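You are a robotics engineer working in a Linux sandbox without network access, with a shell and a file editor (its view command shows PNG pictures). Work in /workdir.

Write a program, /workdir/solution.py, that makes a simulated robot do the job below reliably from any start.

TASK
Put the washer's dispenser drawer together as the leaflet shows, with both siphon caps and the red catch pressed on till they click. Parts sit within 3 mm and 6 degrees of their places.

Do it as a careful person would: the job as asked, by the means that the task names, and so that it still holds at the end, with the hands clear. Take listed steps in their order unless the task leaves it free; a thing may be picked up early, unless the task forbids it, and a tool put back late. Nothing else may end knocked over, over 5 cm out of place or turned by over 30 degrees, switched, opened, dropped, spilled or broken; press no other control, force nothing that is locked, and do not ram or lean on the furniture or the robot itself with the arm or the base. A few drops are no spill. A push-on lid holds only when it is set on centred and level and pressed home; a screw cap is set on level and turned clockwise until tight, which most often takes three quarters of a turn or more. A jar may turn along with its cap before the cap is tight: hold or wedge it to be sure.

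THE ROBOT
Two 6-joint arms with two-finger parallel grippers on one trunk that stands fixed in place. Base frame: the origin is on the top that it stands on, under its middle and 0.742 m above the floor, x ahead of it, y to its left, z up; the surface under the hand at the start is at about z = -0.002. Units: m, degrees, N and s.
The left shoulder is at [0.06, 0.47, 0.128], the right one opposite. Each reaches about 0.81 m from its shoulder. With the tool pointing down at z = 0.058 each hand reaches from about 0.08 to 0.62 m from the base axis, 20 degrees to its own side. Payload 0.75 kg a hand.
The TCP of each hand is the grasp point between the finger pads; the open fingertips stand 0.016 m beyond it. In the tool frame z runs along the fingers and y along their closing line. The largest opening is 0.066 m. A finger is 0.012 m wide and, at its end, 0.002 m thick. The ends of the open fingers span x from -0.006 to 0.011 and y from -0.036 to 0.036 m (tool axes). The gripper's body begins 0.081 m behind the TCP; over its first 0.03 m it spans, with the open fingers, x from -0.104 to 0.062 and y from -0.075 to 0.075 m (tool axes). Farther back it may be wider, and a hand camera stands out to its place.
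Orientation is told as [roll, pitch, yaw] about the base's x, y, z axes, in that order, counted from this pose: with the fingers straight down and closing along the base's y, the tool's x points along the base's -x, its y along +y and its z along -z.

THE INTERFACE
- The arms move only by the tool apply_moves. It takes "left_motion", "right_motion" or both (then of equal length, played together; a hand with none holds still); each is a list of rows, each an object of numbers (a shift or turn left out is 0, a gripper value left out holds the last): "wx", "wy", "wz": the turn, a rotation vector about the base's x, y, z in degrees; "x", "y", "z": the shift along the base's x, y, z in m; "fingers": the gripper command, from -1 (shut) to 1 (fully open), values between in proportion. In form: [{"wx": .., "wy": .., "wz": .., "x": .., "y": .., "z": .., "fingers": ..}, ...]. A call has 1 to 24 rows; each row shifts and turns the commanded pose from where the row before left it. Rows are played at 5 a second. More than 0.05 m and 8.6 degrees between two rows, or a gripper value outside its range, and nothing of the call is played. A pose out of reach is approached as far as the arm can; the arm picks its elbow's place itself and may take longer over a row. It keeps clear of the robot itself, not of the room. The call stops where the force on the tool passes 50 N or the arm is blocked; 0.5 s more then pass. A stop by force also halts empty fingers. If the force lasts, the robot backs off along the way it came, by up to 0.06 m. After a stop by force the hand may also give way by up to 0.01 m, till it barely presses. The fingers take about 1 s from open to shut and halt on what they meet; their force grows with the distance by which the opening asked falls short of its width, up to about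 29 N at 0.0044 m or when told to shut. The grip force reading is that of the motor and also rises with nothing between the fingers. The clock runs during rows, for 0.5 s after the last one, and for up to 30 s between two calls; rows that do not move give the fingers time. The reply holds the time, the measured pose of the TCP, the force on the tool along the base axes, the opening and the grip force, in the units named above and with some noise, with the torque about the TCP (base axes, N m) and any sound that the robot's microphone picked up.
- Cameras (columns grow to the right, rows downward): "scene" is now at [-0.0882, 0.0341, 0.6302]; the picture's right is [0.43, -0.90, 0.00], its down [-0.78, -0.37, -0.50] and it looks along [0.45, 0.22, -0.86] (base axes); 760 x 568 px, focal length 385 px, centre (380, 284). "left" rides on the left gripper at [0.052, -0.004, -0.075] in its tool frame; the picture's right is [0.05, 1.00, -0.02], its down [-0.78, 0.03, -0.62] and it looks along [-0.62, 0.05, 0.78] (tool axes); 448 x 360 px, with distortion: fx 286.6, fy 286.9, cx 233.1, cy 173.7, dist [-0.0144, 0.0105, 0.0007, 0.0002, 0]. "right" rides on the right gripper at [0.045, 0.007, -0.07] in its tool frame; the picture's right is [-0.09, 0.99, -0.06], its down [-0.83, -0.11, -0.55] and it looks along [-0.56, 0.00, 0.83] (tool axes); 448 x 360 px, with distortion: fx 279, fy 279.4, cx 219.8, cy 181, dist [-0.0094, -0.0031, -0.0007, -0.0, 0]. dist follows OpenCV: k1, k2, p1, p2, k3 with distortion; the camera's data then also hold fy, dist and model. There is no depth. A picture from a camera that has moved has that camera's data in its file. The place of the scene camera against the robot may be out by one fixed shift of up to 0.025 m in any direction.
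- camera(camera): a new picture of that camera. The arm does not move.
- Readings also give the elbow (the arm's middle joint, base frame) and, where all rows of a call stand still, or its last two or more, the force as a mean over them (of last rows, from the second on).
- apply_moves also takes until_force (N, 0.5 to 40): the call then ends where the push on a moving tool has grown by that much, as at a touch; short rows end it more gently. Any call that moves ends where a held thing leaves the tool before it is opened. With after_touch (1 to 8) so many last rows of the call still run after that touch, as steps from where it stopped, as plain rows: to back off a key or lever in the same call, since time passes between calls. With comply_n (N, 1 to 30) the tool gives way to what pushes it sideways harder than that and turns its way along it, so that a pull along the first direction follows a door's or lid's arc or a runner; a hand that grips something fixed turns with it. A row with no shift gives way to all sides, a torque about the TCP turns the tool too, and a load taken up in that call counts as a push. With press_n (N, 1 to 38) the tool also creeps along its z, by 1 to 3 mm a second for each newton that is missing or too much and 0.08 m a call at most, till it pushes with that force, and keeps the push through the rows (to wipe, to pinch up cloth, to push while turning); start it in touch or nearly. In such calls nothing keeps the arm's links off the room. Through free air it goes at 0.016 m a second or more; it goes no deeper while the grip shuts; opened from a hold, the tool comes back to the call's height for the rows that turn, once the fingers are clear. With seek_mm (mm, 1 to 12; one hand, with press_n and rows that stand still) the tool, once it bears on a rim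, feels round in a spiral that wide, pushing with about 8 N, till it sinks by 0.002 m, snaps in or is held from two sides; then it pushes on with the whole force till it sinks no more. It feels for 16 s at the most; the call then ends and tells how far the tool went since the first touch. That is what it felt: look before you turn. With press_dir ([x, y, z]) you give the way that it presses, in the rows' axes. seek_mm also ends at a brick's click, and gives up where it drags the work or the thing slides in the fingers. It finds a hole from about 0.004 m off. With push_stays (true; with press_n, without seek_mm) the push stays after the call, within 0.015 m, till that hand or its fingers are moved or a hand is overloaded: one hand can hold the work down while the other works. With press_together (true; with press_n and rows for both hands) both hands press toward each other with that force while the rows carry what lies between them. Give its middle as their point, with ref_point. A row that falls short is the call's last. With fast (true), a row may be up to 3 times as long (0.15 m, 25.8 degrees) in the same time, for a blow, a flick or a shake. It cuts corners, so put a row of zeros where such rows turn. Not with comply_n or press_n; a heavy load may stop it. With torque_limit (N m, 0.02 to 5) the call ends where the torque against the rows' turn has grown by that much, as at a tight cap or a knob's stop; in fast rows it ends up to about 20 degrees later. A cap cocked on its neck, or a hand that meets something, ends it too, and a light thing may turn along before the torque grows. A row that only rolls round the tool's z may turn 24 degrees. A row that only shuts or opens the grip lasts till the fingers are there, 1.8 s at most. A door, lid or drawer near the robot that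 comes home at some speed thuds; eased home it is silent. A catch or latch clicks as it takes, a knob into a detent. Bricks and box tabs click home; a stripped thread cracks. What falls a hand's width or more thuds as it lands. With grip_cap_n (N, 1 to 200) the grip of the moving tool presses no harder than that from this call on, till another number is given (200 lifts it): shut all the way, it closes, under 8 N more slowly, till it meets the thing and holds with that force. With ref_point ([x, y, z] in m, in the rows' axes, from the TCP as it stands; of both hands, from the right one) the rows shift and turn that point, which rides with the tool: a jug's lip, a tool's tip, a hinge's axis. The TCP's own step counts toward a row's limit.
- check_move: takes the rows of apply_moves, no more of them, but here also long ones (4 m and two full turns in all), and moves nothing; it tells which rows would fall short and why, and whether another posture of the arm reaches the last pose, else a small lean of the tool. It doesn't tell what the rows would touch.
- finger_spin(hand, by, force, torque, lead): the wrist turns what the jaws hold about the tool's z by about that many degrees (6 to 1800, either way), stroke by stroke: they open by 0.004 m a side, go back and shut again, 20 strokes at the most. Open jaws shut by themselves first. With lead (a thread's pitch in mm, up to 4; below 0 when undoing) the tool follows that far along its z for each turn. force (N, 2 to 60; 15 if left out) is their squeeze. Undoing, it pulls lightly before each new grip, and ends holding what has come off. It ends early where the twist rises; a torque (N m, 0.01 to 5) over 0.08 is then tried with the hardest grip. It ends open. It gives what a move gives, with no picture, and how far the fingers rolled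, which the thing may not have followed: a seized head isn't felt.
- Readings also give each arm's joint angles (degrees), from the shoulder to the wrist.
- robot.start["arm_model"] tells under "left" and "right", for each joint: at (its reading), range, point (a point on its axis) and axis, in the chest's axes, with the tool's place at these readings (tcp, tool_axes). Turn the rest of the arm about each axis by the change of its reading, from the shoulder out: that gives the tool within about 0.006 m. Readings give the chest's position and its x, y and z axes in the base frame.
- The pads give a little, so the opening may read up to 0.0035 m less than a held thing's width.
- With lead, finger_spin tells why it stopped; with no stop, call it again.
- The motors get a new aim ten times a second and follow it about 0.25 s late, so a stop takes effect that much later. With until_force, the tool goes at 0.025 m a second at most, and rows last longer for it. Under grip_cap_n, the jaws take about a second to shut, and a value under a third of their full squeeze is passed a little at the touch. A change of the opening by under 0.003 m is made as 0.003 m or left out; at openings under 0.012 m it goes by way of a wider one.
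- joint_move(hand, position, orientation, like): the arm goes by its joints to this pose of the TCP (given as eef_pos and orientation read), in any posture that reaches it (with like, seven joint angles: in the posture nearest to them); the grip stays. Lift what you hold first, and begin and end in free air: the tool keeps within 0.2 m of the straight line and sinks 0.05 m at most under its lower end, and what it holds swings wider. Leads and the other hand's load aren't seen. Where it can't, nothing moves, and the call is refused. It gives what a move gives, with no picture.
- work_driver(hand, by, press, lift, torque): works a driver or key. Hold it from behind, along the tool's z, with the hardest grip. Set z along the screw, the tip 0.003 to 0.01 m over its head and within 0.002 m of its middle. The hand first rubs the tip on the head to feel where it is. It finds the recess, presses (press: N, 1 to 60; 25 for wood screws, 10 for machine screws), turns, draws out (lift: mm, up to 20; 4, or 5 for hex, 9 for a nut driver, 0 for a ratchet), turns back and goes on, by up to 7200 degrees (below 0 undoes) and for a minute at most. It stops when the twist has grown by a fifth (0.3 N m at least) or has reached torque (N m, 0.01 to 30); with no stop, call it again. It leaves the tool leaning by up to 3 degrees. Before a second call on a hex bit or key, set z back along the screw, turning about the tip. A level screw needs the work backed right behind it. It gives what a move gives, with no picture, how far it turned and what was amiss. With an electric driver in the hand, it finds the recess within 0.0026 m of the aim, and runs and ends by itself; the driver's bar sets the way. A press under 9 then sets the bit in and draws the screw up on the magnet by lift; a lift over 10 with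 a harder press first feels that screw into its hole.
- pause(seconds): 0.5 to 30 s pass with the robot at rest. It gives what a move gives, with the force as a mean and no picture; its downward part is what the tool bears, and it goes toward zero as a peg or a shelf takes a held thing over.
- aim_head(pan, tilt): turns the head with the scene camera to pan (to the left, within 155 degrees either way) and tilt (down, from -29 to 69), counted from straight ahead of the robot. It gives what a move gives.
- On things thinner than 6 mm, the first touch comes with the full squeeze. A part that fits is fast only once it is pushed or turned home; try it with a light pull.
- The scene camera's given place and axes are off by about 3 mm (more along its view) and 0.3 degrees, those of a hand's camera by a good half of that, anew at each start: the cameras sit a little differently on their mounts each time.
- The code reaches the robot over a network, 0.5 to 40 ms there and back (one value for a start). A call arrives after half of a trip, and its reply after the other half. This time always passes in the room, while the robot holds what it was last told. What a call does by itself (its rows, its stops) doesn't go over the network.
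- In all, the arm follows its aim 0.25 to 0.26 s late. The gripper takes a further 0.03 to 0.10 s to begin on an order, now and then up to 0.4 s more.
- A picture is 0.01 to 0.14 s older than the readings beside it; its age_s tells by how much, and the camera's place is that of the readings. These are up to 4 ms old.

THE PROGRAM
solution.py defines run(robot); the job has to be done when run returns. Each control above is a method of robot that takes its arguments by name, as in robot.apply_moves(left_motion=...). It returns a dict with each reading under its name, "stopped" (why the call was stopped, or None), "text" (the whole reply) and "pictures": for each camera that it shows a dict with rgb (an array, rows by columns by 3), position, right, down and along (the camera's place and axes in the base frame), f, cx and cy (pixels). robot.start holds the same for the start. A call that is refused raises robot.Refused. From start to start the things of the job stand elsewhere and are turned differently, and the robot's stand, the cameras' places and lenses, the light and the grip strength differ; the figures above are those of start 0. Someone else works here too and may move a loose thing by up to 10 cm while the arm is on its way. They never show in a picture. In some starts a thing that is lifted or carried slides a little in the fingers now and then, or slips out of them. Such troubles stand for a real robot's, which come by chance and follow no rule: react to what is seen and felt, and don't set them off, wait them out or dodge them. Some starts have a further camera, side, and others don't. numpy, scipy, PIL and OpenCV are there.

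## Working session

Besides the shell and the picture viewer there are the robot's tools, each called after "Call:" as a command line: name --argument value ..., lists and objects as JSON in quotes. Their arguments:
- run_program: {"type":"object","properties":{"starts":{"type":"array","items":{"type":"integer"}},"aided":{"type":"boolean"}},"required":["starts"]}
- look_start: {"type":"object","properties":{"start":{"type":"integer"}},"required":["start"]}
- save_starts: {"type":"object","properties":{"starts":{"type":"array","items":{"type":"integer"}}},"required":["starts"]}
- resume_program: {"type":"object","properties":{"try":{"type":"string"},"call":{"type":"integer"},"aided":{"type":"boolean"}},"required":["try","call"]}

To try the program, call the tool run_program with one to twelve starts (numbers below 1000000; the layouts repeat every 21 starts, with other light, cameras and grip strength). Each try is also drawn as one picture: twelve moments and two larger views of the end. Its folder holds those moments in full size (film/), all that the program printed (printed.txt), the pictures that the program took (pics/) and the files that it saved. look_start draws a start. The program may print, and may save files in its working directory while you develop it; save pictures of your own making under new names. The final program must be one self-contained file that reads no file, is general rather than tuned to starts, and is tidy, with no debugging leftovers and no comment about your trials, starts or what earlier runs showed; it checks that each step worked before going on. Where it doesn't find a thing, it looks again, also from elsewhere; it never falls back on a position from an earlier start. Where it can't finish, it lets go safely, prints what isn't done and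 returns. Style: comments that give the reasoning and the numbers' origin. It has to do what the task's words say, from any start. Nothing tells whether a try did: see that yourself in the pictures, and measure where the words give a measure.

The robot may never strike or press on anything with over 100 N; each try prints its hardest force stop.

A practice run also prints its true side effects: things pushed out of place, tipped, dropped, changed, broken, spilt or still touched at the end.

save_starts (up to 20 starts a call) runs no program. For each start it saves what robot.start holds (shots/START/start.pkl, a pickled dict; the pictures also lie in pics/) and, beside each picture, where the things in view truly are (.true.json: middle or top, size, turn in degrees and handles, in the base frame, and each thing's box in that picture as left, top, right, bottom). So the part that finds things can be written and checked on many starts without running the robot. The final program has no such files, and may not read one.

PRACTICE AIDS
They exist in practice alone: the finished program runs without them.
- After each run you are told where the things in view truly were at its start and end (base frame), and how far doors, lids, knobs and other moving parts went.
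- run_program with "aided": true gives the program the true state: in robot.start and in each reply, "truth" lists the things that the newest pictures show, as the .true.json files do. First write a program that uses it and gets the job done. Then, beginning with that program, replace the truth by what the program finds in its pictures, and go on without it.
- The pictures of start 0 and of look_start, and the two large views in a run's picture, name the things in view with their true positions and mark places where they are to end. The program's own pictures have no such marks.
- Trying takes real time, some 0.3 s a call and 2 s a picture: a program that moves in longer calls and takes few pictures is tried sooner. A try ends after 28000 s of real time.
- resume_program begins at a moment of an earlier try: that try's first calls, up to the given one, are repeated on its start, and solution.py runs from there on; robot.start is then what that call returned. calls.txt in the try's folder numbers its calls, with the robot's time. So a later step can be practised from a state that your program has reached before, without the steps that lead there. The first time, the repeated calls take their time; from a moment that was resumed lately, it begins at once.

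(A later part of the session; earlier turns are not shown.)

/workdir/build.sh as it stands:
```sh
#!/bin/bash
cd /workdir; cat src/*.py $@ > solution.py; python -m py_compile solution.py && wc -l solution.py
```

```bash
cd /workdir; cat src/i_plan*.py src/j_place*.py
```

```text
# ----------------------------------------------------------------------------------------
# The leaflet's steps, and choosing a hand and a grip for each
# ----------------------------------------------------------------------------------------

class Grip:
    """The pads pinch `width` mm at `point` of a part. They close along the y axis of `frame`, a
    rotation of the part's axes; the hand leans by `lean` degrees about that line, camera side up."""

    def __init__(self, point, width, frame, lean, cost, deeper):
        self.point, self.width, self.cost = np.array(point) * MM, width * MM, cost
        self.rotation = frame @ FINGERS_DOWN @ turn_y(lean * DEG)
        self.pad = PAD - [0, 0, deeper * MM]

    def tool(self, scale, back=0.0):
        """The tool's pose in the part's frame, with `back` still to go."""
        return pose(self.rotation, self.point * scale - self.rotation @ (self.pad + back * UP))

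    def as_held(self, held):
        """This grip as it has turned out, with the part at `held` in the tool's frame."""
        grip = copy.copy(self)
        grip.rotation, grip.point, grip.pad = held[:3, :3].T, np.zeros(3), held[:3, 3]
        return grip

    def opening(self, scale, spare):
        return min(OPEN, self.width * scale + spare)


class Scoop(Grip):
    """On its back the fascia rests on its guides, with 7 mm of air under its top edge. One
    fingertip of the open hand slides in there, as flat as the finger rail lets the hand lie. It
    lifts that edge till the fascia slopes as the fingers do, and only then the jaws shut."""

    SLOPE, EDGE, HEEL = 40 * DEG, np.array([0, 5.6, 67]) * MM, np.array([0, 12.8, 0]) * MM
    SPARE = 22 * MM

    def tool(self, scale, back=0.0):
        square = shifted(super().tool(scale), -self.EDGE * scale - [0, self.SPARE / 2, 0])
        return pose(turn_x(self.SLOPE), self.EDGE * scale + back * turn_x(20 * DEG) @ UP) @ square

    def opening(self, scale, spare):
        return super().opening(scale, self.SPARE if spare == PICK_SPARE else spare)


# Leans with their costs. A part that stands is taken from above, leaning only for reach. One
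# that lies has to turn by a right angle: about half of it at the table and half at its seat.
FROM_ABOVE = [(0, 0), (12, 0.3), (-12, 0.3), (24, 1), (-24, 1.2), (34, 2)]
ASLANT = [(40, 0), (45, 0.2), (35, 0.2), (-45, 2), (-50, 2)]
# These only serve to move or turn a part on the table.
CROSSWISE = [(90, 0), (-90, 0), (70, 1), (-70, 1), (110, 1), (-110, 1), (135, 2), (-135, 2)]
ALONG_X, ALONG_Y, ALONG_Z = turn_z(90 * DEG), np.eye(3), turn_x(-90 * DEG)


def grips(point, width, frames, leans, cost=0.0, deeper=0.0):
    return [Grip(point, width, frame, lean, cost + extra, deeper) for frame in frames for lean, extra in leans]


class Step:
    """A part and its seat on its `ground`, the height over the seat at which it meets the rim, and
    how closely it has to be placed there along each axis (all in mm). A part that the hand's own
    camera sees badly is `watched` by the other hand's. One that `sidles` comes down that far
    beside its seat and feels its way in from there."""

    def __init__(self, name, ground, seat, mouth, play, all_grips, clicks=False, watched=False, sidles=(0, 0, 0)):
        self.name, self.ground, self.grips, self.clicks, self.watched = name, ground, all_grips, clicks, watched
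        self.seat, self.mouth, self.play, self.sidles = (np.array(v) * MM for v in (seat, mouth, play, sidles))


# Each grip is as deep as the walls round the seat let the fingertips go. The gate is taken
# across its tab: the jaws then centre it where its slot is tightest, and the camera sees its face.
GATE_GRIPS = (grips((0, 0, 42), 28, [ALONG_X], [(-12, 0), (-24, 0.2), (0, 1), (-34, 1.6), (12, 3), (24, 4), (34, 5)])
              + grips((0, 0, 42), 8, [ALONG_Y], FROM_ABOVE, 5)
              + grips((0, 0, 43), 28, [ALONG_X], ASLANT + CROSSWISE, 3, deeper=-4))
CATCH_GRIPS = (grips((0, 0, 12), 28, [ALONG_X], ASLANT + FROM_ABOVE + CROSSWISE, deeper=-0.5)
               + grips((0, 0, 11), 22, [ALONG_Z, ALONG_Z @ REVERSED], FROM_ABOVE, 2))
INSERT_GRIPS = (grips((0, 0, 39.5), 52.4, [ALONG_X], FROM_ABOVE)
                + grips((0, 0, 42), 52.4, [ALONG_X], FROM_ABOVE, 0.5)
                + grips((0, 0, 41), 52.4, [ALONG_X], ASLANT + CROSSWISE, 3))
BLEACH_GRIPS = INSERT_GRIPS + grips((0, 24.6, 39), 3.2, [ALONG_Y, REVERSED], FROM_ABOVE + ASLANT, 6)
SOFTENER_GRIPS = INSERT_GRIPS + grips((0, 39.6, 39), 3.2, [ALONG_Y, REVERSED], FROM_ABOVE + ASLANT, 6)
CAP_GRIPS = (grips((0, 0, 48), 23, [ALONG_Y], ASLANT + FROM_ABOVE, deeper=2.5)
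             + grips((0, 0, 29), 18, [ALONG_Y], CROSSWISE, deeper=2)
             + grips((0, 0, 27), 54, [ALONG_Z, ALONG_Z @ REVERSED], [(0, 0)], 4))
# A leaning fingertip's corner reaches lower, and has to stay above the bridge on the fascia's back.
FASCIA_GRIPS = [Grip((0, -1.35, 58.5 + abs(lean) / 12), 13.9, frame, lean, cost, 0)
                for frame in (ALONG_Y, REVERSED) for lean, cost in FROM_ABOVE]
# A fascia that has fallen over is stood up by its top edge or, if it lies on its face, by a guide.
# Where no hand can do that, it is first moved by its handle, a guide or the bridge between those.
RAISING_GRIPS = [Scoop((0, -1.35, 64.2 + abs(lean) / 11), 13.9, frame, lean, abs(lean) / 6, 0)
                 for frame in (ALONG_Y, REVERSED) for lean in (0, 10, -10)]
RAISING_GRIPS += [Grip((x, 12.5, 34), 13.3, frame, lean, 0, 0) for x in (-37.3, 37.3)
                  for frame, lean in ((ALONG_X, 45), (ALONG_X @ REVERSED, -45))]
FLAT_HOLDS = [((0, -13.2, 20), 8, ALONG_Z.T), ((0, 10.7, 47.7), 5.5, ALONG_Z),
              ((-37.3, 10.7, 28), 13.3, ALONG_Z @ ALONG_X), ((37.3, 10.7, 28), 13.3, ALONG_Z @ ALONG_X)]
FLAT_GRIPS = [Grip(point, width, frame @ side, lean, cost + abs(point[0]) / 10, -abs(lean) / 15)
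              for point, width, frame in FLAT_HOLDS for side in (ALONG_Y, REVERSED) for lean, cost in FROM_ABOVE]
DRAWER_GRIPS = (grips((-62.5, -15, 29), 3, [ALONG_X, ALONG_X @ REVERSED], FROM_ABOVE)
                + grips((-28, 92, 29), 3, [ALONG_Y, REVERSED], FROM_ABOVE, 0.5))

STEPS = [
    Step("gate", "drawer", (-28.5, 23.5, 4), 32, (0.5, 0.7, 9), GATE_GRIPS, watched=True),
    Step("catch", "drawer", (34, 75.5, 30.5), 11, (0.7, 0.7, 9), CATCH_GRIPS, clicks=True),
    Step("bleach insert", "drawer", (34, 30.5, 4), 32, (0.9, 0.9, 9), BLEACH_GRIPS),
    Step("softener insert", "drawer", (34, -41.5, 4), 52, (0.9, 0.9, 9), SOFTENER_GRIPS),
    Step("bleach cap", "bleach insert", (0, 0, 8), 28, (0.8, 0.8, 9), CAP_GRIPS, clicks=True, watched=True),
    Step("softener cap", "softener insert", (0, 0, 8), 28, (0.8, 0.8, 9), CAP_GRIPS, clicks=True, watched=True),
    # The fascia's guides drop between a plate and the taller front wall, with 0.6 mm to spare.
    Step("fascia", "drawer", (0, -99.8, 3), 48, (0.5, 1.2, 2), FASCIA_GRIPS, watched=True, sidles=(0, -2, 0)),
]
SLIDE = Step("drawer", None, (0, 0, 0), 0, 0, DRAWER_GRIPS)

# An arm takes a part, turned by `twin`, with a grip. `goal` is the twin of the part to put on
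# its seat or, for a stop on the way, its pose on the table; there is none for standing it up.
Carry = collections.namedtuple("Carry", "arm grip twin goal is_stop")

PICK_SPARE, DROP_SPARE = 16 * MM, 8 * MM  # how much wider than the part the jaws open
STOP_COST = 5


def raising(world, grip, T):
    """The poses of a fascia that lay at T, and of the tool, from the jaws' shutting till it stands."""
    if isinstance(grip, Scoop):
        heel = grip.HEEL * world.scale
        T = T @ pose(turn_x(grip.SLOPE), heel) @ pose(None, -heel)
    middle, facing = apply(T, FASCIA.shape.middle * world.scale), turn_z(heading(T[:3, 0]))
    for tilt in np.linspace(math.atan2(T[2, 1], T[2, 2]), 0, 7):
        U = FASCIA.resting(facing @ turn_x(tilt), middle, world.table, world.scale)
        yield U, U @ Grip.tool(grip, world.scale)


class Planner:
    def __init__(self, world, step, without=()):
        self.world, self.step, self.thing = world, step, world[step.name]
        self.space = Space(world, [self.thing, *without])

    def has_room(self, T, margin=12 * MM):
        points = apply(T, self.thing.model.shape.points * self.world.scale)
        return self.space.heights(points, margin).max() < self.world.table + MM

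    def cost(self, arm, poses, opening, play=math.inf):
        """The cost of passing through these tool poses, if they have to be met within `play`."""
        cost = max(arm.strain(arm.joints_for(T)) for T in poses)
        if cost < math.inf:
            # With the elbow bent by less than 70 degrees, the arm begins to move in jerks.
            cost += 0.2 * MM / play * max(70 - arm.joints_for(poses[1])[2] / DEG, 0)
            cost += self.space.crowding(arm, arm.joints_for(poses[-1]))
            points = hand_points(arm, opening)
            tips = points[:, 2] > -15 * MM
            for T in poses:
                placed = apply(T, points)
                if self.space.gap(placed[tips], 0) < 0.5 * MM or self.space.gap(placed[~tips], 4 * MM) < 4 * MM:
                    return math.inf
                cost += 0.7 * (self.space.gap(placed[tips], 4 * MM) < 0.5 * MM)
                cost += 0.7 * (self.space.gap(placed[~tips], 16 * MM) < 8 * MM)
        return cost

    def blind(self, arm, tool, point):
        """Whether something hides a point from the camera of a hand at that pose."""
        return self.space.gap(np.linspace((tool @ arm.mount())[:3, 3], point, 30), 0) < 0

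    def options(self, T, picking, rise, among=None, play=math.inf):
        """For each (arm, grip) that works on the part at T: its cost and the part's best twin."""
        scale, result = self.world.scale, {}
        for arm, grip in among or itertools.product(self.world.arms, self.step.grips):
            opening = grip.opening(scale, PICK_SPARE if picking else DROP_SPARE)
            for twin in self.thing.model.twins:
                tool = T @ twin @ grip.tool(scale)
                if (abs(tool[2, 1]) < 0.14 or self.thing.model is FASCIA) and tool[2, 2] < -0.45:
                    poses = [tool, shifted(tool, rise * UP)] + [T @ twin @ grip.tool(scale, 0.045)] * picking
                    cost = self.cost(arm, poses, opening, play) + grip.cost / 2
                    if picking and cost < math.inf:
                        cost += 1.5 * (self.thing.failures[arm, grip] + self.blind(arm, poses[2], tool[:3, 3]))
                    if cost < result.get((arm, grip), [math.inf])[0]:
                        result[arm, grip] = cost, twin
        return result

    def endings(self, seat, among=None):
        return self.options(seat, False, self.step.mouth + 0.025, among, self.step.play.min())

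    def stops(self, arms, places=20):
        """Poses, with their costs, in which the part could rest within easy reach of these arms."""
        world, model = self.world, self.thing.model
        room = cv2.distanceTransform(np.uint8(self.space.top < world.table + MM), cv2.DIST_L2, 5) * CELL
        room -= np.sort(model.shape.high - model.shape.low)[0] / 2
        cost = 8 * np.maximum(0.06 - room, 0) + 100 * ((room < 0.014) | (MAP_XY[..., 0] < 0.08))
        cost += 2 * np.linalg.norm(MAP_XY - world.middle(self.thing)[:2], axis=2)
        for arm in world.arms:
            reach = np.linalg.norm(MAP_XY - arm.chain.shoulder[:2], axis=2)
            cost += 100 * (reach < 0.2) + 40 * (reach - 0.36) ** 2 * (arm in arms)
        for _ in range(places):
            at = np.unravel_index(cost.argmin(), cost.shape)
            for rank, rest in enumerate(model.rests if cost[at] < 100 else ()):
                for yaw in range(0, 360 // len(model.twins) if abs(rest[2, 2]) > 0.9 else 360, 30):
                    T = model.resting(turn_z(yaw * DEG) @ rest, MAP_XY[at], world.table, world.scale)
                    if self.has_room(T):
                        yield cost[at] + rank, T
            cost[np.linalg.norm(MAP_XY - MAP_XY[at], axis=2) < 0.035] = 100

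    def plan(self, seat, held=None, direct=True):
        """The cheapest next carry towards the seat, for a part at rest or already `held` in a grip.

        A stop on the table lets the other hand take over, or the same one with another grip.
        """
        thing = self.thing
        picks = {(thing.holder, held): (0, None)} if held else self.options(thing.pose, True, 0.035)
        if not picks:
            return self.plan_raising() if thing.model is FASCIA else None
        least, best = math.inf, None
        for key, (cost, twin) in self.endings(seat, picks).items() if direct else ():
            if picks[key][0] + cost < least:
                least, best = picks[key][0] + cost, Carry(*key, picks[key][1], twin, False)
        ends = self.endings(seat) if least > STOP_COST else {}
        if not ends:
            return best
        first, last = (min(choice, key=lambda key: choice[key][0]) for choice in (picks, ends))
        for stop_cost, stop in self.stops({first[0], last[0]}):
            if STOP_COST + stop_cost + picks[first][0] + ends[last][0] < least:
                drops = self.options(stop, False, 0.035, picks)
                again = self.options(stop, True, 0.035, ends) if drops else {}
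                if again:
                    key = min(drops, key=lambda key: picks[key][0] + drops[key][0])
                    cost = STOP_COST + stop_cost + picks[key][0] + drops[key][0] \
                        + min(again[other][0] + ends[other][0] for other in again)
                    if cost < least:
                        least, best = cost, Carry(*key, picks[key][1], stop @ drops[key][1], True)
        return best

    def plan_raising(self):
        """For a fascia that lies: a grip that stands it up, or a carry to where there is one."""
        world, here = self.world, self.thing.pose

        def best_at(T):
            result = (math.inf, None)
            for arm, grip in itertools.product(world.arms, RAISING_GRIPS):
                if isinstance(grip, Scoop) == (T[2, 1] < 0):
                    tools = [T @ grip.tool(world.scale, back) for back in (0.045, 0)]
                    tools += [tool for _, tool in raising(world, grip, T)]
                    cost = grip.cost + self.cost(arm, tools, grip.opening(world.scale, PICK_SPARE))
                    cost += 3 * self.thing.failures[arm, grip] * (T is here)
                    if cost < result[0] and np.abs(np.diff([*map(arm.joints_for, tools)], axis=0)).max() < 45 * DEG:
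                        result = cost, Carry(arm, grip, np.eye(4), None, False)
            return result

        least, best = best_at(here) if world.lies_flat(self.thing) else (math.inf, None)
        picks = self.options(here, True, 0.035, list(itertools.product(world.arms, FLAT_GRIPS)))
        first = min(picks, key=lambda key: picks[key][0], default=None)
        for stop_cost, stop in self.stops({first[0]}, 60) if picks else ():
            if STOP_COST + stop_cost + picks[first][0] < least:
                drops = self.options(stop, False, 0.035, picks)
                if drops:
                    key = min(drops, key=lambda key: picks[key][0] + drops[key][0])
                    cost = STOP_COST + stop_cost + picks[key][0] + drops[key][0] + best_at(stop)[0]
                    if cost < least:
                        least, best = cost, Carry(*key, np.eye(4), stop, True)
        return best

    def plan_set_down(self, held):
        """Any carry that leaves the held part at rest on the table."""
        key = (self.thing.holder, held)
        for _, stop in self.stops({key[0]}):
            for _, twin in self.options(stop, False, 0.035, [key]).values():
                return Carry(*key, None, stop @ twin, True)
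        return None


def plan_slide(world, step, seat, home):
    """Where a seat is hard to reach: a slide of the drawer that makes it much easier.

    The drawer stays within 35 mm and 20 degrees of `home`, so it still counts as in its place.
    """
    drawer = world["drawer"]
    placer, mover = (Planner(world, each, world.load_of(drawer)) for each in (step, SLIDE))

    def effort(T):
        return min([cost for cost, _ in placer.endings(T @ inverse(drawer.pose) @ seat).values()] + [math.inf])

    least, best = effort(drawer.pose) - 4, None
    picks = mover.options(drawer.pose, True, 0.035) if least > 0 else {}
    for way, yaw in itertools.product(range(0, 360, 30), (0, -10, 10, -20, 20)) if picks else ():
        T = nudged(home, np.r_[turn_z(way * DEG)[0] * 0.035, 0, 0, yaw * DEG])
        cost = effort(T) + abs(yaw) / 50 if mover.has_room(T) else math.inf
        for key, (extra, _) in mover.options(T, False, 0.035, picks).items() if cost < least else ():
            if cost + (picks[key][0] + extra) / 2 < least:
                least, best = cost + (picks[key][0] + extra) / 2, Carry(*key, np.eye(4), T, True)
    return best


# ----------------------------------------------------------------------------------------
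# Lowering a part into its seat
# ----------------------------------------------------------------------------------------

class Descent:
    """Takes a held part down to the pose target(), whose rim it meets `mouth` above that."""

    def __init__(self, world, thing, target, mouth):
        self.world, self.thing, self.arm = world, thing, thing.holder
        self.target, self.mouth = target, mouth
        self.offset = np.zeros(3)
        self.onlooker = None  # the other arm, if its camera watches from the side

    def look(self):
        if self.onlooker is None:
            return [self.world.look(self.arm)]
        # Seen from the hand that holds it, the fascia is white on white and only misleads.
        return [self.world.look(self.arm, without=self.world["fascia"]), self.world.look(self.onlooker)]

    def aim(self, rise):
        return shifted(self.target() @ pose(None, self.offset), rise * UP) @ inverse(self.thing.pose)

    def miss(self):
        return self.arm.miss(self.aim(0), self.thing.pose[:3, 3])

    def centre(self, play):
        """Come down to just over the rim. Joints that keep moving one way stick least, so the
        sideways corrections are made on the way down, and from higher up again if need be."""
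        rise, lowest = self.miss()[2], self.mouth + 2.5 * MM
        for _ in range(16):
            centred = np.linalg.norm((self.miss() - rise * UP) @ self.target()[:3, :3] / play) < 1
            if rise > lowest:
                rise = max(rise - (4 if centred else 2) * MM, lowest)
            elif centred:
                return
            else:
                rise += 4 * MM
            self.arm.move(self.aim(rise))

    def feel_in(self, way):
        """Shift that way, up against a wall. Then bear down lightly and, while that gains nothing,
        sway along the wall. True once past the rim."""
        for free in (True, False):
            self.offset = self.offset + way / 2
            self.arm.move(self.aim(self.mouth + 2.5 * MM), free=free)
        sways = [1] * 2 + [-1] * 5 + [1] * 7
        while sways and self.miss()[2] > self.mouth - 11 * MM:
            rise = self.miss()[2]
            self.arm.move(self.aim(rise - 2.5 * MM), free=False)
            if self.miss()[2] > rise - MM:
                self.offset[0] += sways.pop(0) * 1.5 * MM
        return bool(sways)

    def sink(self, guided=False):
        """Go on down till the part bears on something. True if that is the seat. A part that is
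        `guided` by its seat already isn't steered any more."""
        arm, held = self.arm, self.thing.pose
        rise, check = self.miss()[2], self.mouth - 3 * MM
        while rise > -12 * MM and self.miss()[2] - rise < 7 * MM and arm.force[2] < 9:
            # On a rim, a part may just swivel between the pads with hardly more force than the
            # joints' friction shows (4 N), so it has to be looked at.
            if rise > 7 * MM and (rise < check or arm.force[2] > 4.3):
                self.look()
                check = check if rise >= check else -1
                if guided:
                    self.offset = self.offset + self.miss() * [1, 1, 0] @ self.target()[:3, :3]
                if np.linalg.norm(difference(self.thing.pose, held)[3:]) > 4 * DEG:
                    return False
            rise -= 3 * MM
            arm.move(self.aim(rise), free=False)
        return self.miss()[2] < 7 * MM


def bear_down(arm, limit):
    """Push harder and harder from where the tool is, till something snaps in or at `limit` N."""
    snaps, T = arm.snaps, arm.tool()
    for force in range(4, limit + 24, 4):
        arm.push(T, force)
        if arm.snaps > snaps or arm.force[2] > limit:
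            break
    arm.push(arm.tool(), 0)
```

```bash
cd /workdir; ./build.sh; rm -rf src_026; cp -r src src_026; grep -n "truth\|open(\|pickle" solution.py | head; tail -5 solution.py
```

```text
2323 solution.py
        print("Not fitted (%s): %s" % (reason, ", ".join(step.name for step in STEPS if step not in job.done)))
    try:
        persist(job.finish, 3)
    except Impossible:
        print("The hands couldn't be taken clear.")
```

Call:
run_program --starts '[210,211,212,213,214,215,216,217,218,219,220,221]'

```text
start 210: the program ran to its end; ended at 757 s after 621 calls; force stops 0; side effects: none; picture: runs/026_start210/film.png
truly, at the start (base frame, m): dispenser drawer middle [0.152, 0.225, 0.026], turned 25.0 degrees; softener insert middle [0.35, 0.165, 0.021], turned -172.0 degrees; bleach insert middle [0.355, 0.329, 0.021], turned 147.0 degrees; liquid gate middle [0.249, -0.031, 0.031], turned 117.0 degrees; fascia panel middle [0.299, -0.131, 0.033], turned -179.0 degrees; softener siphon cap middle [0.296, 0.489, 0.009], turned -176.0 degrees; bleach siphon cap middle [0.208, 0.5, 0.009], turned 54.0 degrees; release catch middle [0.158, -0.06, 0.007], turned -137.0 degrees; descaler sachets box middle [0.55, 0.7, 0.06], turned 161.0 degrees; dispenser drawer leaflet middle [0.542, 0.132, 0.125], turned -95.0 degrees
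truly, at the end (base frame, m): dispenser drawer middle [0.151, 0.226, 0.026], turned 25.0 degrees; softener insert middle [0.2, 0.202, 0.025], turned 25.0 degrees; bleach insert middle [0.17, 0.268, 0.025], turned -155.0 degrees; liquid gate middle [0.115, 0.235, 0.028], turned -155.0 degrees; fascia panel middle [0.194, 0.134, 0.036], turned 25.0 degrees; softener siphon cap middle [0.2, 0.202, 0.038], turned 24.0 degrees; bleach siphon cap middle [0.17, 0.268, 0.038], turned -155.0 degrees; release catch middle [0.15, 0.31, 0.04], turned -155.0 degrees; descaler sachets box middle [0.55, 0.7, 0.06], turned 161.0 degrees

start 211: the program ran to its end; ended at 682 s after 572 calls; force stops 0; side effects: none; picture: runs/026_start211/film.png
truly, at the start (base frame, m): dispenser drawer middle [0.267, 0.098, 0.021], turned 64.0 degrees; softener insert middle [0.438, 0.11, 0.017], turned -50.0 degrees; bleach insert middle [0.372, 0.321, 0.017], turned 44.0 degrees; liquid gate middle [0.22, -0.083, 0.025], turned 77.0 degrees; fascia panel middle [0.212, -0.337, 0.027], turned 89.0 degrees; softener siphon cap middle [0.235, 0.269, 0.005], turned 105.0 degrees; bleach siphon cap middle [0.42, 0.218, 0.005], turned 77.0 degrees; release catch middle [0.357, -0.051, 0.004], turned 117.0 degrees; slotted block middle [0.22, -0.083, 0.005], turned -103.0 degrees; dispenser drawer leaflet middle [0.625, -0.009, 0.122], turned -83.0 degrees
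truly, at the end (base frame, m): dispenser drawer middle [0.269, 0.096, 0.021], turned 64.0 degrees; softener insert middle [0.318, 0.107, 0.02], turned -115.0 degrees; bleach insert middle [0.258, 0.136, 0.02], turned -26.0 degrees; liquid gate middle [0.238, 0.081, 0.023], turned -116.0 degrees; fascia panel middle [0.353, 0.057, 0.03], turned 64.0 degrees; softener siphon cap middle [0.318, 0.107, 0.031], turned 62.0 degrees; bleach siphon cap middle [0.258, 0.136, 0.031], turned 65.0 degrees; release catch middle [0.22, 0.155, 0.033], turned 62.0 degrees; descaler sachets box middle [0.607, 0.558, 0.079], turned -118.0 degrees; slotted block middle [0.22, -0.083, 0.005], turned -103.0 degrees

start 212: the program ran to its end; ended at 726 s after 579 calls; force stops 0; side effects: none; picture: runs/026_start212/film.png
truly, at the start (base frame, m): dispenser drawer middle [0.139, 0.144, 0.021], turned 164.0 degrees; softener insert middle [0.322, -0.007, 0.016], turned -166.0 degrees; bleach insert middle [0.188, 0.323, 0.016], turned 106.0 degrees; liquid gate middle [0.328, 0.369, 0.025], turned 29.0 degrees; fascia panel middle [0.208, -0.021, 0.028], turned -122.0 degrees; softener siphon cap middle [0.309, 0.204, 0.004], turned -117.0 degrees; bleach siphon cap middle [0.3, 0.119, 0.004], turned -23.0 degrees; release catch middle [0.333, 0.428, 0.002], turned 174.0 degrees; slotted block middle [0.329, 0.35, 0.003], turned -154.0 degrees; descaler sachets box middle [0.504, 0.656, 0.077], turned -113.0 degrees; dispenser drawer leaflet middle [0.56, 0.205, 0.122], turned -85.0 degrees
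truly, at the end (base frame, m): dispenser drawer middle [0.137, 0.142, 0.021], turned 163.0 degrees; softener insert middle [0.117, 0.192, 0.02], turned 163.0 degrees; bleach insert middle [0.096, 0.123, 0.02], turned -107.0 degrees; liquid gate middle [0.158, 0.11, 0.023], turned 163.0 degrees; fascia panel middle [0.167, 0.237, 0.031], turned 163.0 degrees; softener siphon cap middle [0.117, 0.192, 0.033], turned 163.0 degrees; bleach siphon cap middle [0.096, 0.123, 0.033], turned 148.0 degrees; release catch middle [0.083, 0.079, 0.035], turned -17.0 degrees; slotted block middle [0.329, 0.35, 0.003], turned -154.0 degrees; descaler sachets box middle [0.504, 0.656, 0.077], turned -113.0 degrees; dispenser drawer leaflet middle [0.56, 0.205, 0.122], turned -85.0 degrees
Trying again: the bleach cap isn't where it was

start 213: the program ran to its end; ended at 802 s after 660 calls; force stops 0; side effects: none; picture: runs/026_start213/film.png
truly, at the start (base frame, m): dispenser drawer middle [0.077, 0.145, 0.017], turned -99.0 degrees; softener insert middle [0.322, 0.264, 0.012], turned -91.0 degrees; bleach insert middle [0.183, 0.345, 0.012], turned 169.0 degrees; liquid gate middle [0.203, -0.02, 0.021], turned 95.0 degrees; fascia panel middle [0.231, -0.209, 0.024], turned -87.0 degrees; softener siphon cap middle [0.008, 0.298, 0.0], turned 166.0 degrees; bleach siphon cap middle [0.304, 0.069, 0.0], turned -39.0 degrees; dispenser drawer leaflet middle [0.504, 0.297, 0.124], turned -100.0 degrees; descaler sachets box middle [0.562, 0.762, 0.076], turned -60.0 degrees
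truly, at the end (base frame, m): dispenser drawer middle [0.077, 0.141, 0.017], turned -99.0 degrees; softener insert middle [0.031, 0.115, 0.016], turned 81.0 degrees; bleach insert middle [0.1, 0.104, 0.016], turned 171.0 degrees; liquid gate middle [0.104, 0.164, 0.019], turned -99.0 degrees; fascia panel middle [-0.018, 0.156, 0.026], turned -99.0 degrees; softener siphon cap middle [0.031, 0.115, 0.028], turned 141.0 degrees; bleach siphon cap middle [0.1, 0.104, 0.028], turned -55.0 degrees; dispenser drawer leaflet middle [0.504, 0.297, 0.124], turned -100.0 degrees; descaler sachets box middle [0.562, 0.762, 0.076], turned -60.0 degrees
Trying again: the catch isn't where it was

start 214: the program ran to its end; ended at 629 s after 545 calls; force stops 0; side effects: none; picture: runs/026_start214/film.png
truly, at the start (base frame, m): dispenser drawer middle [0.405, 0.186, 0.018], turned -84.0 degrees; softener insert middle [0.247, 0.269, 0.013], turned -105.0 degrees; bleach insert middle [0.219, 0.059, 0.013], turned 81.0 degrees; liquid gate middle [0.388, 0.034, 0.022], turned 89.0 degrees; fascia panel middle [0.172, -0.089, 0.024], turned 25.0 degrees; softener siphon cap middle [0.265, 0.144, 0.001], turned -62.0 degrees; bleach siphon cap middle [0.155, 0.28, 0.001], turned 69.0 degrees; release catch middle [0.04, 0.192, 0.0], turned 72.0 degrees; slotted block middle [0.388, 0.034, 0.0], turned -91.0 degrees; descaler sachets box middle [0.539, 0.696, 0.025], turned -46.0 degrees; dispenser drawer leaflet middle [0.63, 0.188, 0.123], turned -83.0 degrees
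truly, at the end (base frame, m): dispenser drawer middle [0.406, 0.185, 0.018], turned -84.0 degrees; softener insert middle [0.37, 0.147, 0.017], turned 96.0 degrees; bleach insert middle [0.44, 0.154, 0.017], turned 96.0 degrees; liquid gate middle [0.426, 0.215, 0.02], turned 96.0 degrees; fascia panel middle [0.309, 0.174, 0.027], turned -84.0 degrees; softener siphon cap middle [0.37, 0.147, 0.029], turned 81.0 degrees; bleach siphon cap middle [0.44, 0.154, 0.029], turned 96.0 degrees; release catch middle [0.483, 0.159, 0.031], turned 94.0 degrees; descaler sachets box middle [0.539, 0.696, 0.025], turned -46.0 degrees

start 215: the program ran to its end; ended at 613 s after 512 calls; force stops 0; side effects: none; picture: runs/026_start215/film.png
truly, at the start (base frame, m): dispenser drawer middle [0.434, 0.186, 0.028], turned 174.0 degrees; softener insert middle [0.297, -0.082, 0.023], turned 175.0 degrees; bleach insert middle [0.279, 0.455, 0.023], turned 116.0 degrees; liquid gate middle [0.229, 0.203, 0.032], turned -85.0 degrees; fascia panel middle [0.152, -0.233, 0.035], turned -117.0 degrees; softener siphon cap middle [0.389, 0.389, 0.009], turned -40.0 degrees; bleach siphon cap middle [0.245, 0.051, 0.009], turned -87.0 degrees; release catch middle [0.422, -0.059, 0.008], turned 10.0 degrees; slotted block middle [0.229, 0.203, 0.009], turned 95.0 degrees; dispenser drawer leaflet middle [0.648, 0.168, 0.128], turned -96.0 degrees; descaler sachets box middle [0.717, 0.534, 0.075], turned -127.0 degrees
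truly, at the end (base frame, m): dispenser drawer middle [0.437, 0.187, 0.028], turned 174.0 degrees; softener insert middle [0.406, 0.234, 0.027], turned -6.0 degrees; bleach insert middle [0.398, 0.158, 0.027], turned -96.0 degrees; liquid gate middle [0.464, 0.159, 0.03], turned -6.0 degrees; fascia panel middle [0.448, 0.292, 0.038], turned 174.0 degrees; softener siphon cap middle [0.406, 0.234, 0.04], turned -171.0 degrees; bleach siphon cap middle [0.398, 0.158, 0.04], turned -173.0 degrees; release catch middle [0.393, 0.111, 0.042], turned 175.0 degrees; slotted block middle [0.229, 0.203, 0.009], turned 95.0 degrees

start 216: the program ran to its end; ended at 650 s after 544 calls; force stops 0; side effects: none; picture: runs/026_start216/film.png
truly, at the start (base frame, m): dispenser drawer middle [0.272, 0.07, 0.023], turned -131.0 degrees; softener insert middle [0.382, 0.267, 0.018], turned 141.0 degrees; bleach insert middle [0.351, -0.108, 0.018], turned -100.0 degrees; liquid gate middle [0.45, 0.134, 0.027], turned 133.0 degrees; fascia panel middle [0.201, -0.125, 0.029], turned -167.0 degrees; softener siphon cap middle [0.246, 0.26, 0.007], turned 41.0 degrees; bleach siphon cap middle [0.203, 0.339, 0.007], turned -142.0 degrees; release catch middle [0.392, -0.311, 0.005], turned -148.0 degrees; slotted block middle [0.45, 0.134, 0.006], turned -47.0 degrees; dispenser drawer leaflet middle [0.64, 0.075, 0.128], turned -92.0 degrees
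truly, at the end (base frame, m): dispenser drawer middle [0.273, 0.07, 0.023], turned -131.0 degrees; softener insert middle [0.223, 0.07, 0.022], turned -131.0 degrees; bleach insert middle [0.274, 0.026, 0.022], turned 49.0 degrees; liquid gate middle [0.308, 0.075, 0.025], turned -131.0 degrees; fascia panel middle [0.202, 0.13, 0.032], turned -131.0 degrees; softener siphon cap middle [0.223, 0.07, 0.033], turned -131.0 degrees; bleach siphon cap middle [0.274, 0.026, 0.033], turned 34.0 degrees; release catch middle [0.306, 0.0, 0.035], turned -131.0 degrees; descaler sachets box middle [0.639, 0.54, 0.061], turned 135.0 degrees; slotted block middle [0.45, 0.135, 0.006], turned -47.0 degrees

start 217: the program ran to its end; ended at 663 s after 545 calls; force stops 0; side effects: none; picture: runs/026_start217/film.png
truly, at the start (base frame, m): dispenser drawer middle [0.189, 0.166, 0.019], turned -100.0 degrees; softener insert middle [0.258, -0.004, 0.014], turned -61.0 degrees; bleach insert middle [0.245, 0.363, 0.014], turned 3.0 degrees; liquid gate middle [0.373, -0.067, 0.023], turned 82.0 degrees; fascia panel middle [0.388, 0.08, 0.026], turned -9.0 degrees; softener siphon cap middle [0.451, 0.368, 0.001], turned -3.0 degrees; bleach siphon cap middle [0.419, 0.242, 0.001], turned 124.0 degrees; release catch middle [0.116, 0.053, -0.001], turned 20.0 degrees; slotted block middle [0.373, -0.067, 0.0], turned -98.0 degrees; descaler sachets box middle [0.612, 0.653, 0.073], turned -105.0 degrees; dispenser drawer leaflet middle [0.647, 0.118, 0.118], turned -88.0 degrees
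truly, at the end (base frame, m): dispenser drawer middle [0.189, 0.163, 0.019], turned -98.0 degrees; softener insert middle [0.142, 0.134, 0.018], turned 82.0 degrees; bleach insert middle [0.215, 0.124, 0.018], turned 172.0 degrees; liquid gate middle [0.217, 0.189, 0.021], turned 82.0 degrees; fascia panel middle [0.087, 0.178, 0.029], turned -98.0 degrees; softener siphon cap middle [0.142, 0.134, 0.03], turned -24.0 degrees; bleach siphon cap middle [0.215, 0.124, 0.03], turned 9.0 degrees; release catch middle [0.261, 0.117, 0.033], turned 82.0 degrees; descaler sachets box middle [0.612, 0.653, 0.073], turned -105.0 degrees; slotted block middle [0.373, -0.067, 0.0], turned -98.0 degrees

start 218: the program ran to its end; ended at 996 s after 900 calls; force stops 0; side effects: none; picture: runs/026_start218/film.png
truly, at the start (base frame, m): dispenser drawer middle [0.447, 0.187, 0.028], turned 47.0 degrees; softener insert middle [0.26, 0.245, 0.023], turned -63.0 degrees; bleach insert middle [0.234, 0.541, 0.023], turned -10.0 degrees; liquid gate middle [0.401, -0.057, 0.032], turned -119.0 degrees; fascia panel middle [0.148, -0.122, 0.034], turned -173.0 degrees; softener siphon cap middle [0.35, 0.51, 0.01], turned -23.0 degrees; bleach siphon cap middle [0.271, 0.118, 0.01], turned 62.0 degrees; release catch middle [0.289, -0.097, 0.008], turned 29.0 degrees; dispenser drawer leaflet middle [0.679, 0.217, 0.128], turned -91.0 degrees
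truly, at the end (base frame, m): dispenser drawer middle [0.431, 0.22, 0.028], turned 27.0 degrees; softener insert middle [0.481, 0.197, 0.027], turned 27.0 degrees; bleach insert middle [0.449, 0.263, 0.027], turned 27.0 degrees; liquid gate middle [0.395, 0.228, 0.03], turned -153.0 degrees; fascia panel middle [0.477, 0.128, 0.037], turned 27.0 degrees; softener siphon cap middle [0.481, 0.197, 0.039], turned -172.0 degrees; bleach siphon cap middle [0.449, 0.263, 0.039], turned -153.0 degrees; release catch middle [0.428, 0.304, 0.041], turned -153.0 degrees
Trying again: the softener cap doesn't go in

start 219: the program ran to its end; ended at 809 s after 661 calls; force stops 0; side effects: none; picture: runs/026_start219/film.png
truly, at the start (base frame, m): dispenser drawer middle [0.193, 0.163, 0.02], turned -29.0 degrees; softener insert middle [0.267, 0.457, 0.015], turned -49.0 degrees; bleach insert middle [0.414, 0.322, 0.015], turned 130.0 degrees; liquid gate middle [0.397, 0.002, 0.023], turned 86.0 degrees; fascia panel middle [0.253, -0.058, 0.026], turned 125.0 degrees; softener siphon cap middle [0.15, 0.334, 0.003], turned 82.0 degrees; bleach siphon cap middle [0.404, 0.16, 0.003], turned 159.0 degrees; release catch middle [0.392, 0.234, 0.001], turned 49.0 degrees; dispenser drawer leaflet middle [0.602, 0.319, 0.124], turned -79.0 degrees
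truly, at the end (base frame, m): dispenser drawer middle [0.192, 0.166, 0.02], turned -30.0 degrees; softener insert middle [0.201, 0.116, 0.019], turned 150.0 degrees; bleach insert middle [0.237, 0.175, 0.019], turned 60.0 degrees; liquid gate middle [0.18, 0.2, 0.022], turned 149.0 degrees; fascia panel middle [0.143, 0.083, 0.029], turned -30.0 degrees; softener siphon cap middle [0.201, 0.116, 0.03], turned -16.0 degrees; bleach siphon cap middle [0.237, 0.175, 0.03], turned -15.0 degrees; release catch middle [0.258, 0.213, 0.032], turned 149.0 degrees; dispenser drawer leaflet middle [0.602, 0.319, 0.124], turned -79.0 degrees
Trying again: the catch isn't where it was

start 220: the program ran to its end; ended at 746 s after 653 calls; force stops 0; side effects: none; picture: runs/026_start220/film.png
truly, at the start (base frame, m): dispenser drawer middle [0.399, 0.005, 0.022], turned 75.0 degrees; softener insert middle [0.169, 0.146, 0.016], turned 106.0 degrees; bleach insert middle [0.333, 0.28, 0.016], turned -144.0 degrees; liquid gate middle [0.266, -0.134, 0.026], turned 46.0 degrees; fascia panel middle [0.121, -0.081, 0.028], turned 77.0 degrees; softener siphon cap middle [0.342, -0.306, 0.003], turned -112.0 degrees; bleach siphon cap middle [0.449, 0.402, 0.003], turned 97.0 degrees; release catch middle [0.223, 0.032, 0.002], turned 40.0 degrees; slotted block middle [0.266, -0.134, 0.003], turned -134.0 degrees; descaler sachets box middle [0.644, 0.495, 0.074], turned -121.0 degrees; dispenser drawer leaflet middle [0.669, 0.068, 0.118], turned -88.0 degrees
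truly, at the end (base frame, m): dispenser drawer middle [0.377, -0.023, 0.022], turned 56.0 degrees; softener insert middle [0.435, -0.017, 0.02], turned 56.0 degrees; bleach insert middle [0.371, 0.024, 0.02], turned 146.0 degrees; liquid gate middle [0.34, -0.034, 0.024], turned 56.0 degrees; fascia panel middle [0.465, -0.081, 0.031], turned 56.0 degrees; softener siphon cap middle [0.435, -0.017, 0.033], turned -126.0 degrees; bleach siphon cap middle [0.371, 0.024, 0.033], turned 51.0 degrees; release catch middle [0.332, 0.052, 0.035], turned 56.0 degrees; slotted block middle [0.266, -0.134, 0.003], turned -134.0 degrees; descaler sachets box middle [0.644, 0.495, 0.074], turned -121.0 degrees
Trying again: stopped in row 7 (left hand): the held thing left the tool; the commanded pose is now the measured one

start 221: the program ran to its end; ended at 781 s after 681 calls; force stops 0; side effects: none; picture: runs/026_start221/film.png
truly, at the start (base frame, m): dispenser drawer middle [0.246, 0.091, 0.019], turned -176.0 degrees; softener insert middle [0.196, 0.397, 0.014], turned 61.0 degrees; bleach insert middle [0.354, 0.292, 0.014], turned -156.0 degrees; liquid gate middle [0.396, 0.05, 0.023], turned 84.0 degrees; fascia panel middle [0.169, -0.129, 0.025], turned -135.0 degrees; softener siphon cap middle [0.342, -0.228, 0.003], turned -173.0 degrees; bleach siphon cap middle [0.271, 0.527, 0.003], turned -160.0 degrees; release catch middle [0.134, 0.22, 0.001], turned -47.0 degrees; dispenser drawer leaflet middle [0.602, 0.153, 0.118], turned -95.0 degrees
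truly, at the end (base frame, m): dispenser drawer middle [0.26, 0.08, 0.019], turned -177.0 degrees; softener insert middle [0.226, 0.118, 0.018], turned 3.0 degrees; bleach insert middle [0.23, 0.051, 0.018], turned 3.0 degrees; liquid gate middle [0.288, 0.06, 0.021], turned 3.0 degrees; fascia panel middle [0.256, 0.173, 0.028], turned -177.0 degrees; softener siphon cap middle [0.226, 0.118, 0.029], turned -85.0 degrees; bleach siphon cap middle [0.23, 0.051, 0.029], turned 1.0 degrees; release catch middle [0.233, 0.009, 0.031], turned 3.0 degrees
Trying again: stopped in row 7 (left hand): the held thing left the tool; the commanded pose is now the measured one
Trying again: the fascia has swivelled in the fingers
```

```bash
cd /workdir; ls runs/026_start213; ls runs/026_start213/film | tail -4; head -5 runs/026_start213/calls.txt; for d in runs/026_*; do echo $d $(grep -c -i "click\|snap" $d/calls.txt) $(grep -c -i "thud" $d/calls.txt); done
```

```text
calls.txt
film
film.png
pics
printed.txt
solution.py
08_461s.png
09_573s.png
10_751s.png
11_802s.png
1 0.2 s check_move
2 2.1 s apply_moves
3 2.2 s check_move
4 2.2 s check_move
5 5.5 s apply_moves
runs/026_start210 0 0
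runs/026_start211 0 0
runs/026_start212 0 0
runs/026_start213 0 0
runs/026_start214 0 0
runs/026_start215 0 0
runs/026_start216 0 0
runs/026_start217 0 0
runs/026_start218 0 0
runs/026_start219 0 0
runs/026_start220 0 0
runs/026_start221 0 0
```

View /workdir/runs/026_start213/film.png

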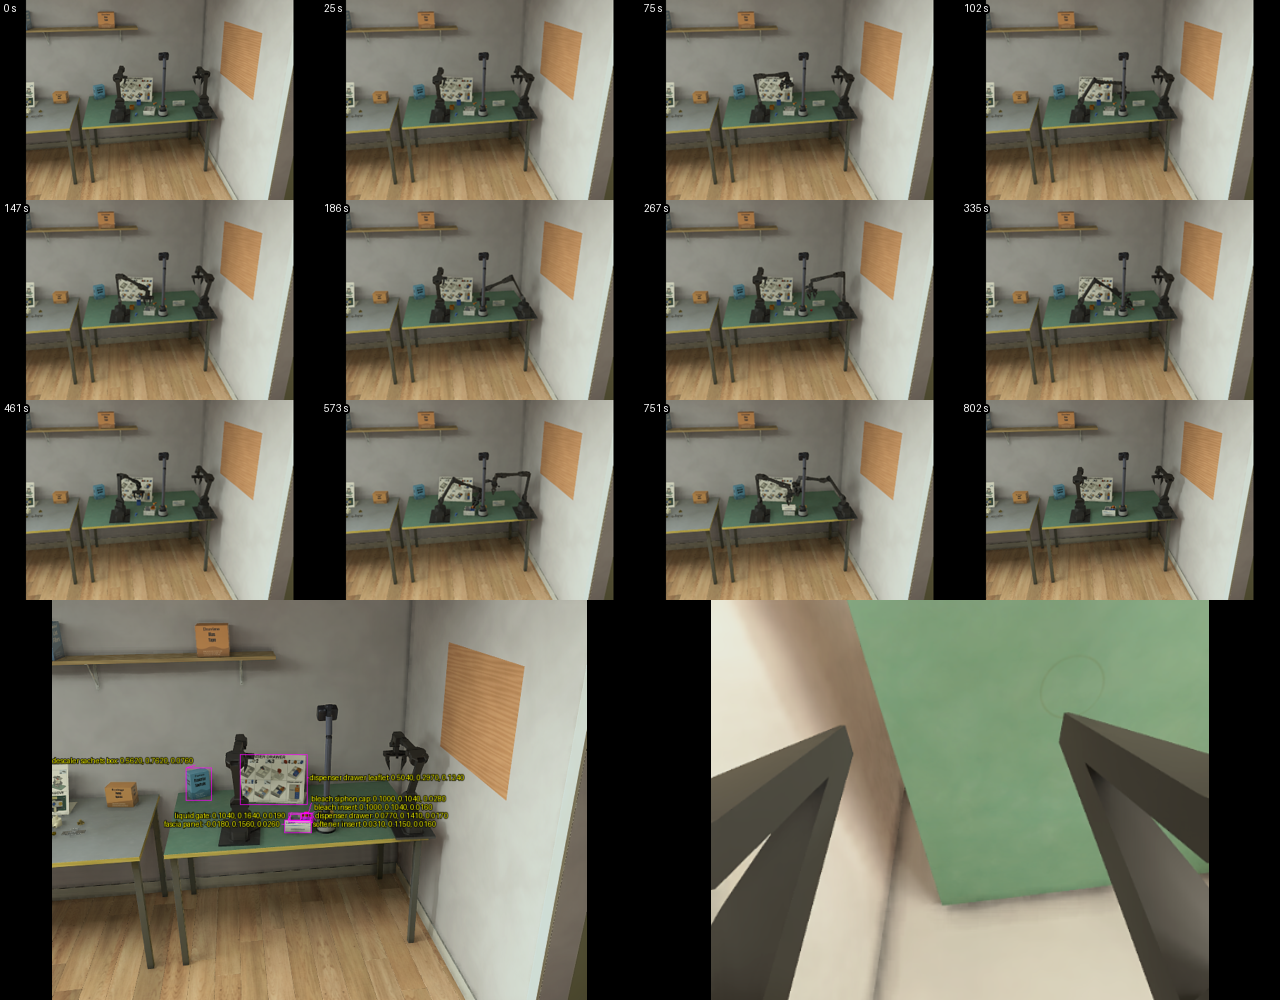

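```bash
cd /workdir; ls runs/026_start213/pics | grep png | tail -8; python - <<'E'
import glob,cv2,numpy as np
f=sorted(glob.glob('/workdir/runs/026_start213/pics/*.png'))
ims=[cv2.imread(x) for x in f[-2:]+f[-24:-22]]
cv2.imwrite('/workdir/tmp/a.png',np.vstack([np.hstack(ims[:2]),np.hstack(ims[2:])]))
E
```

```text
669_left.png
670_right.png
672_left.png
673_right.png
686_left.png
687_right.png
702_left.png
703_right.png
```

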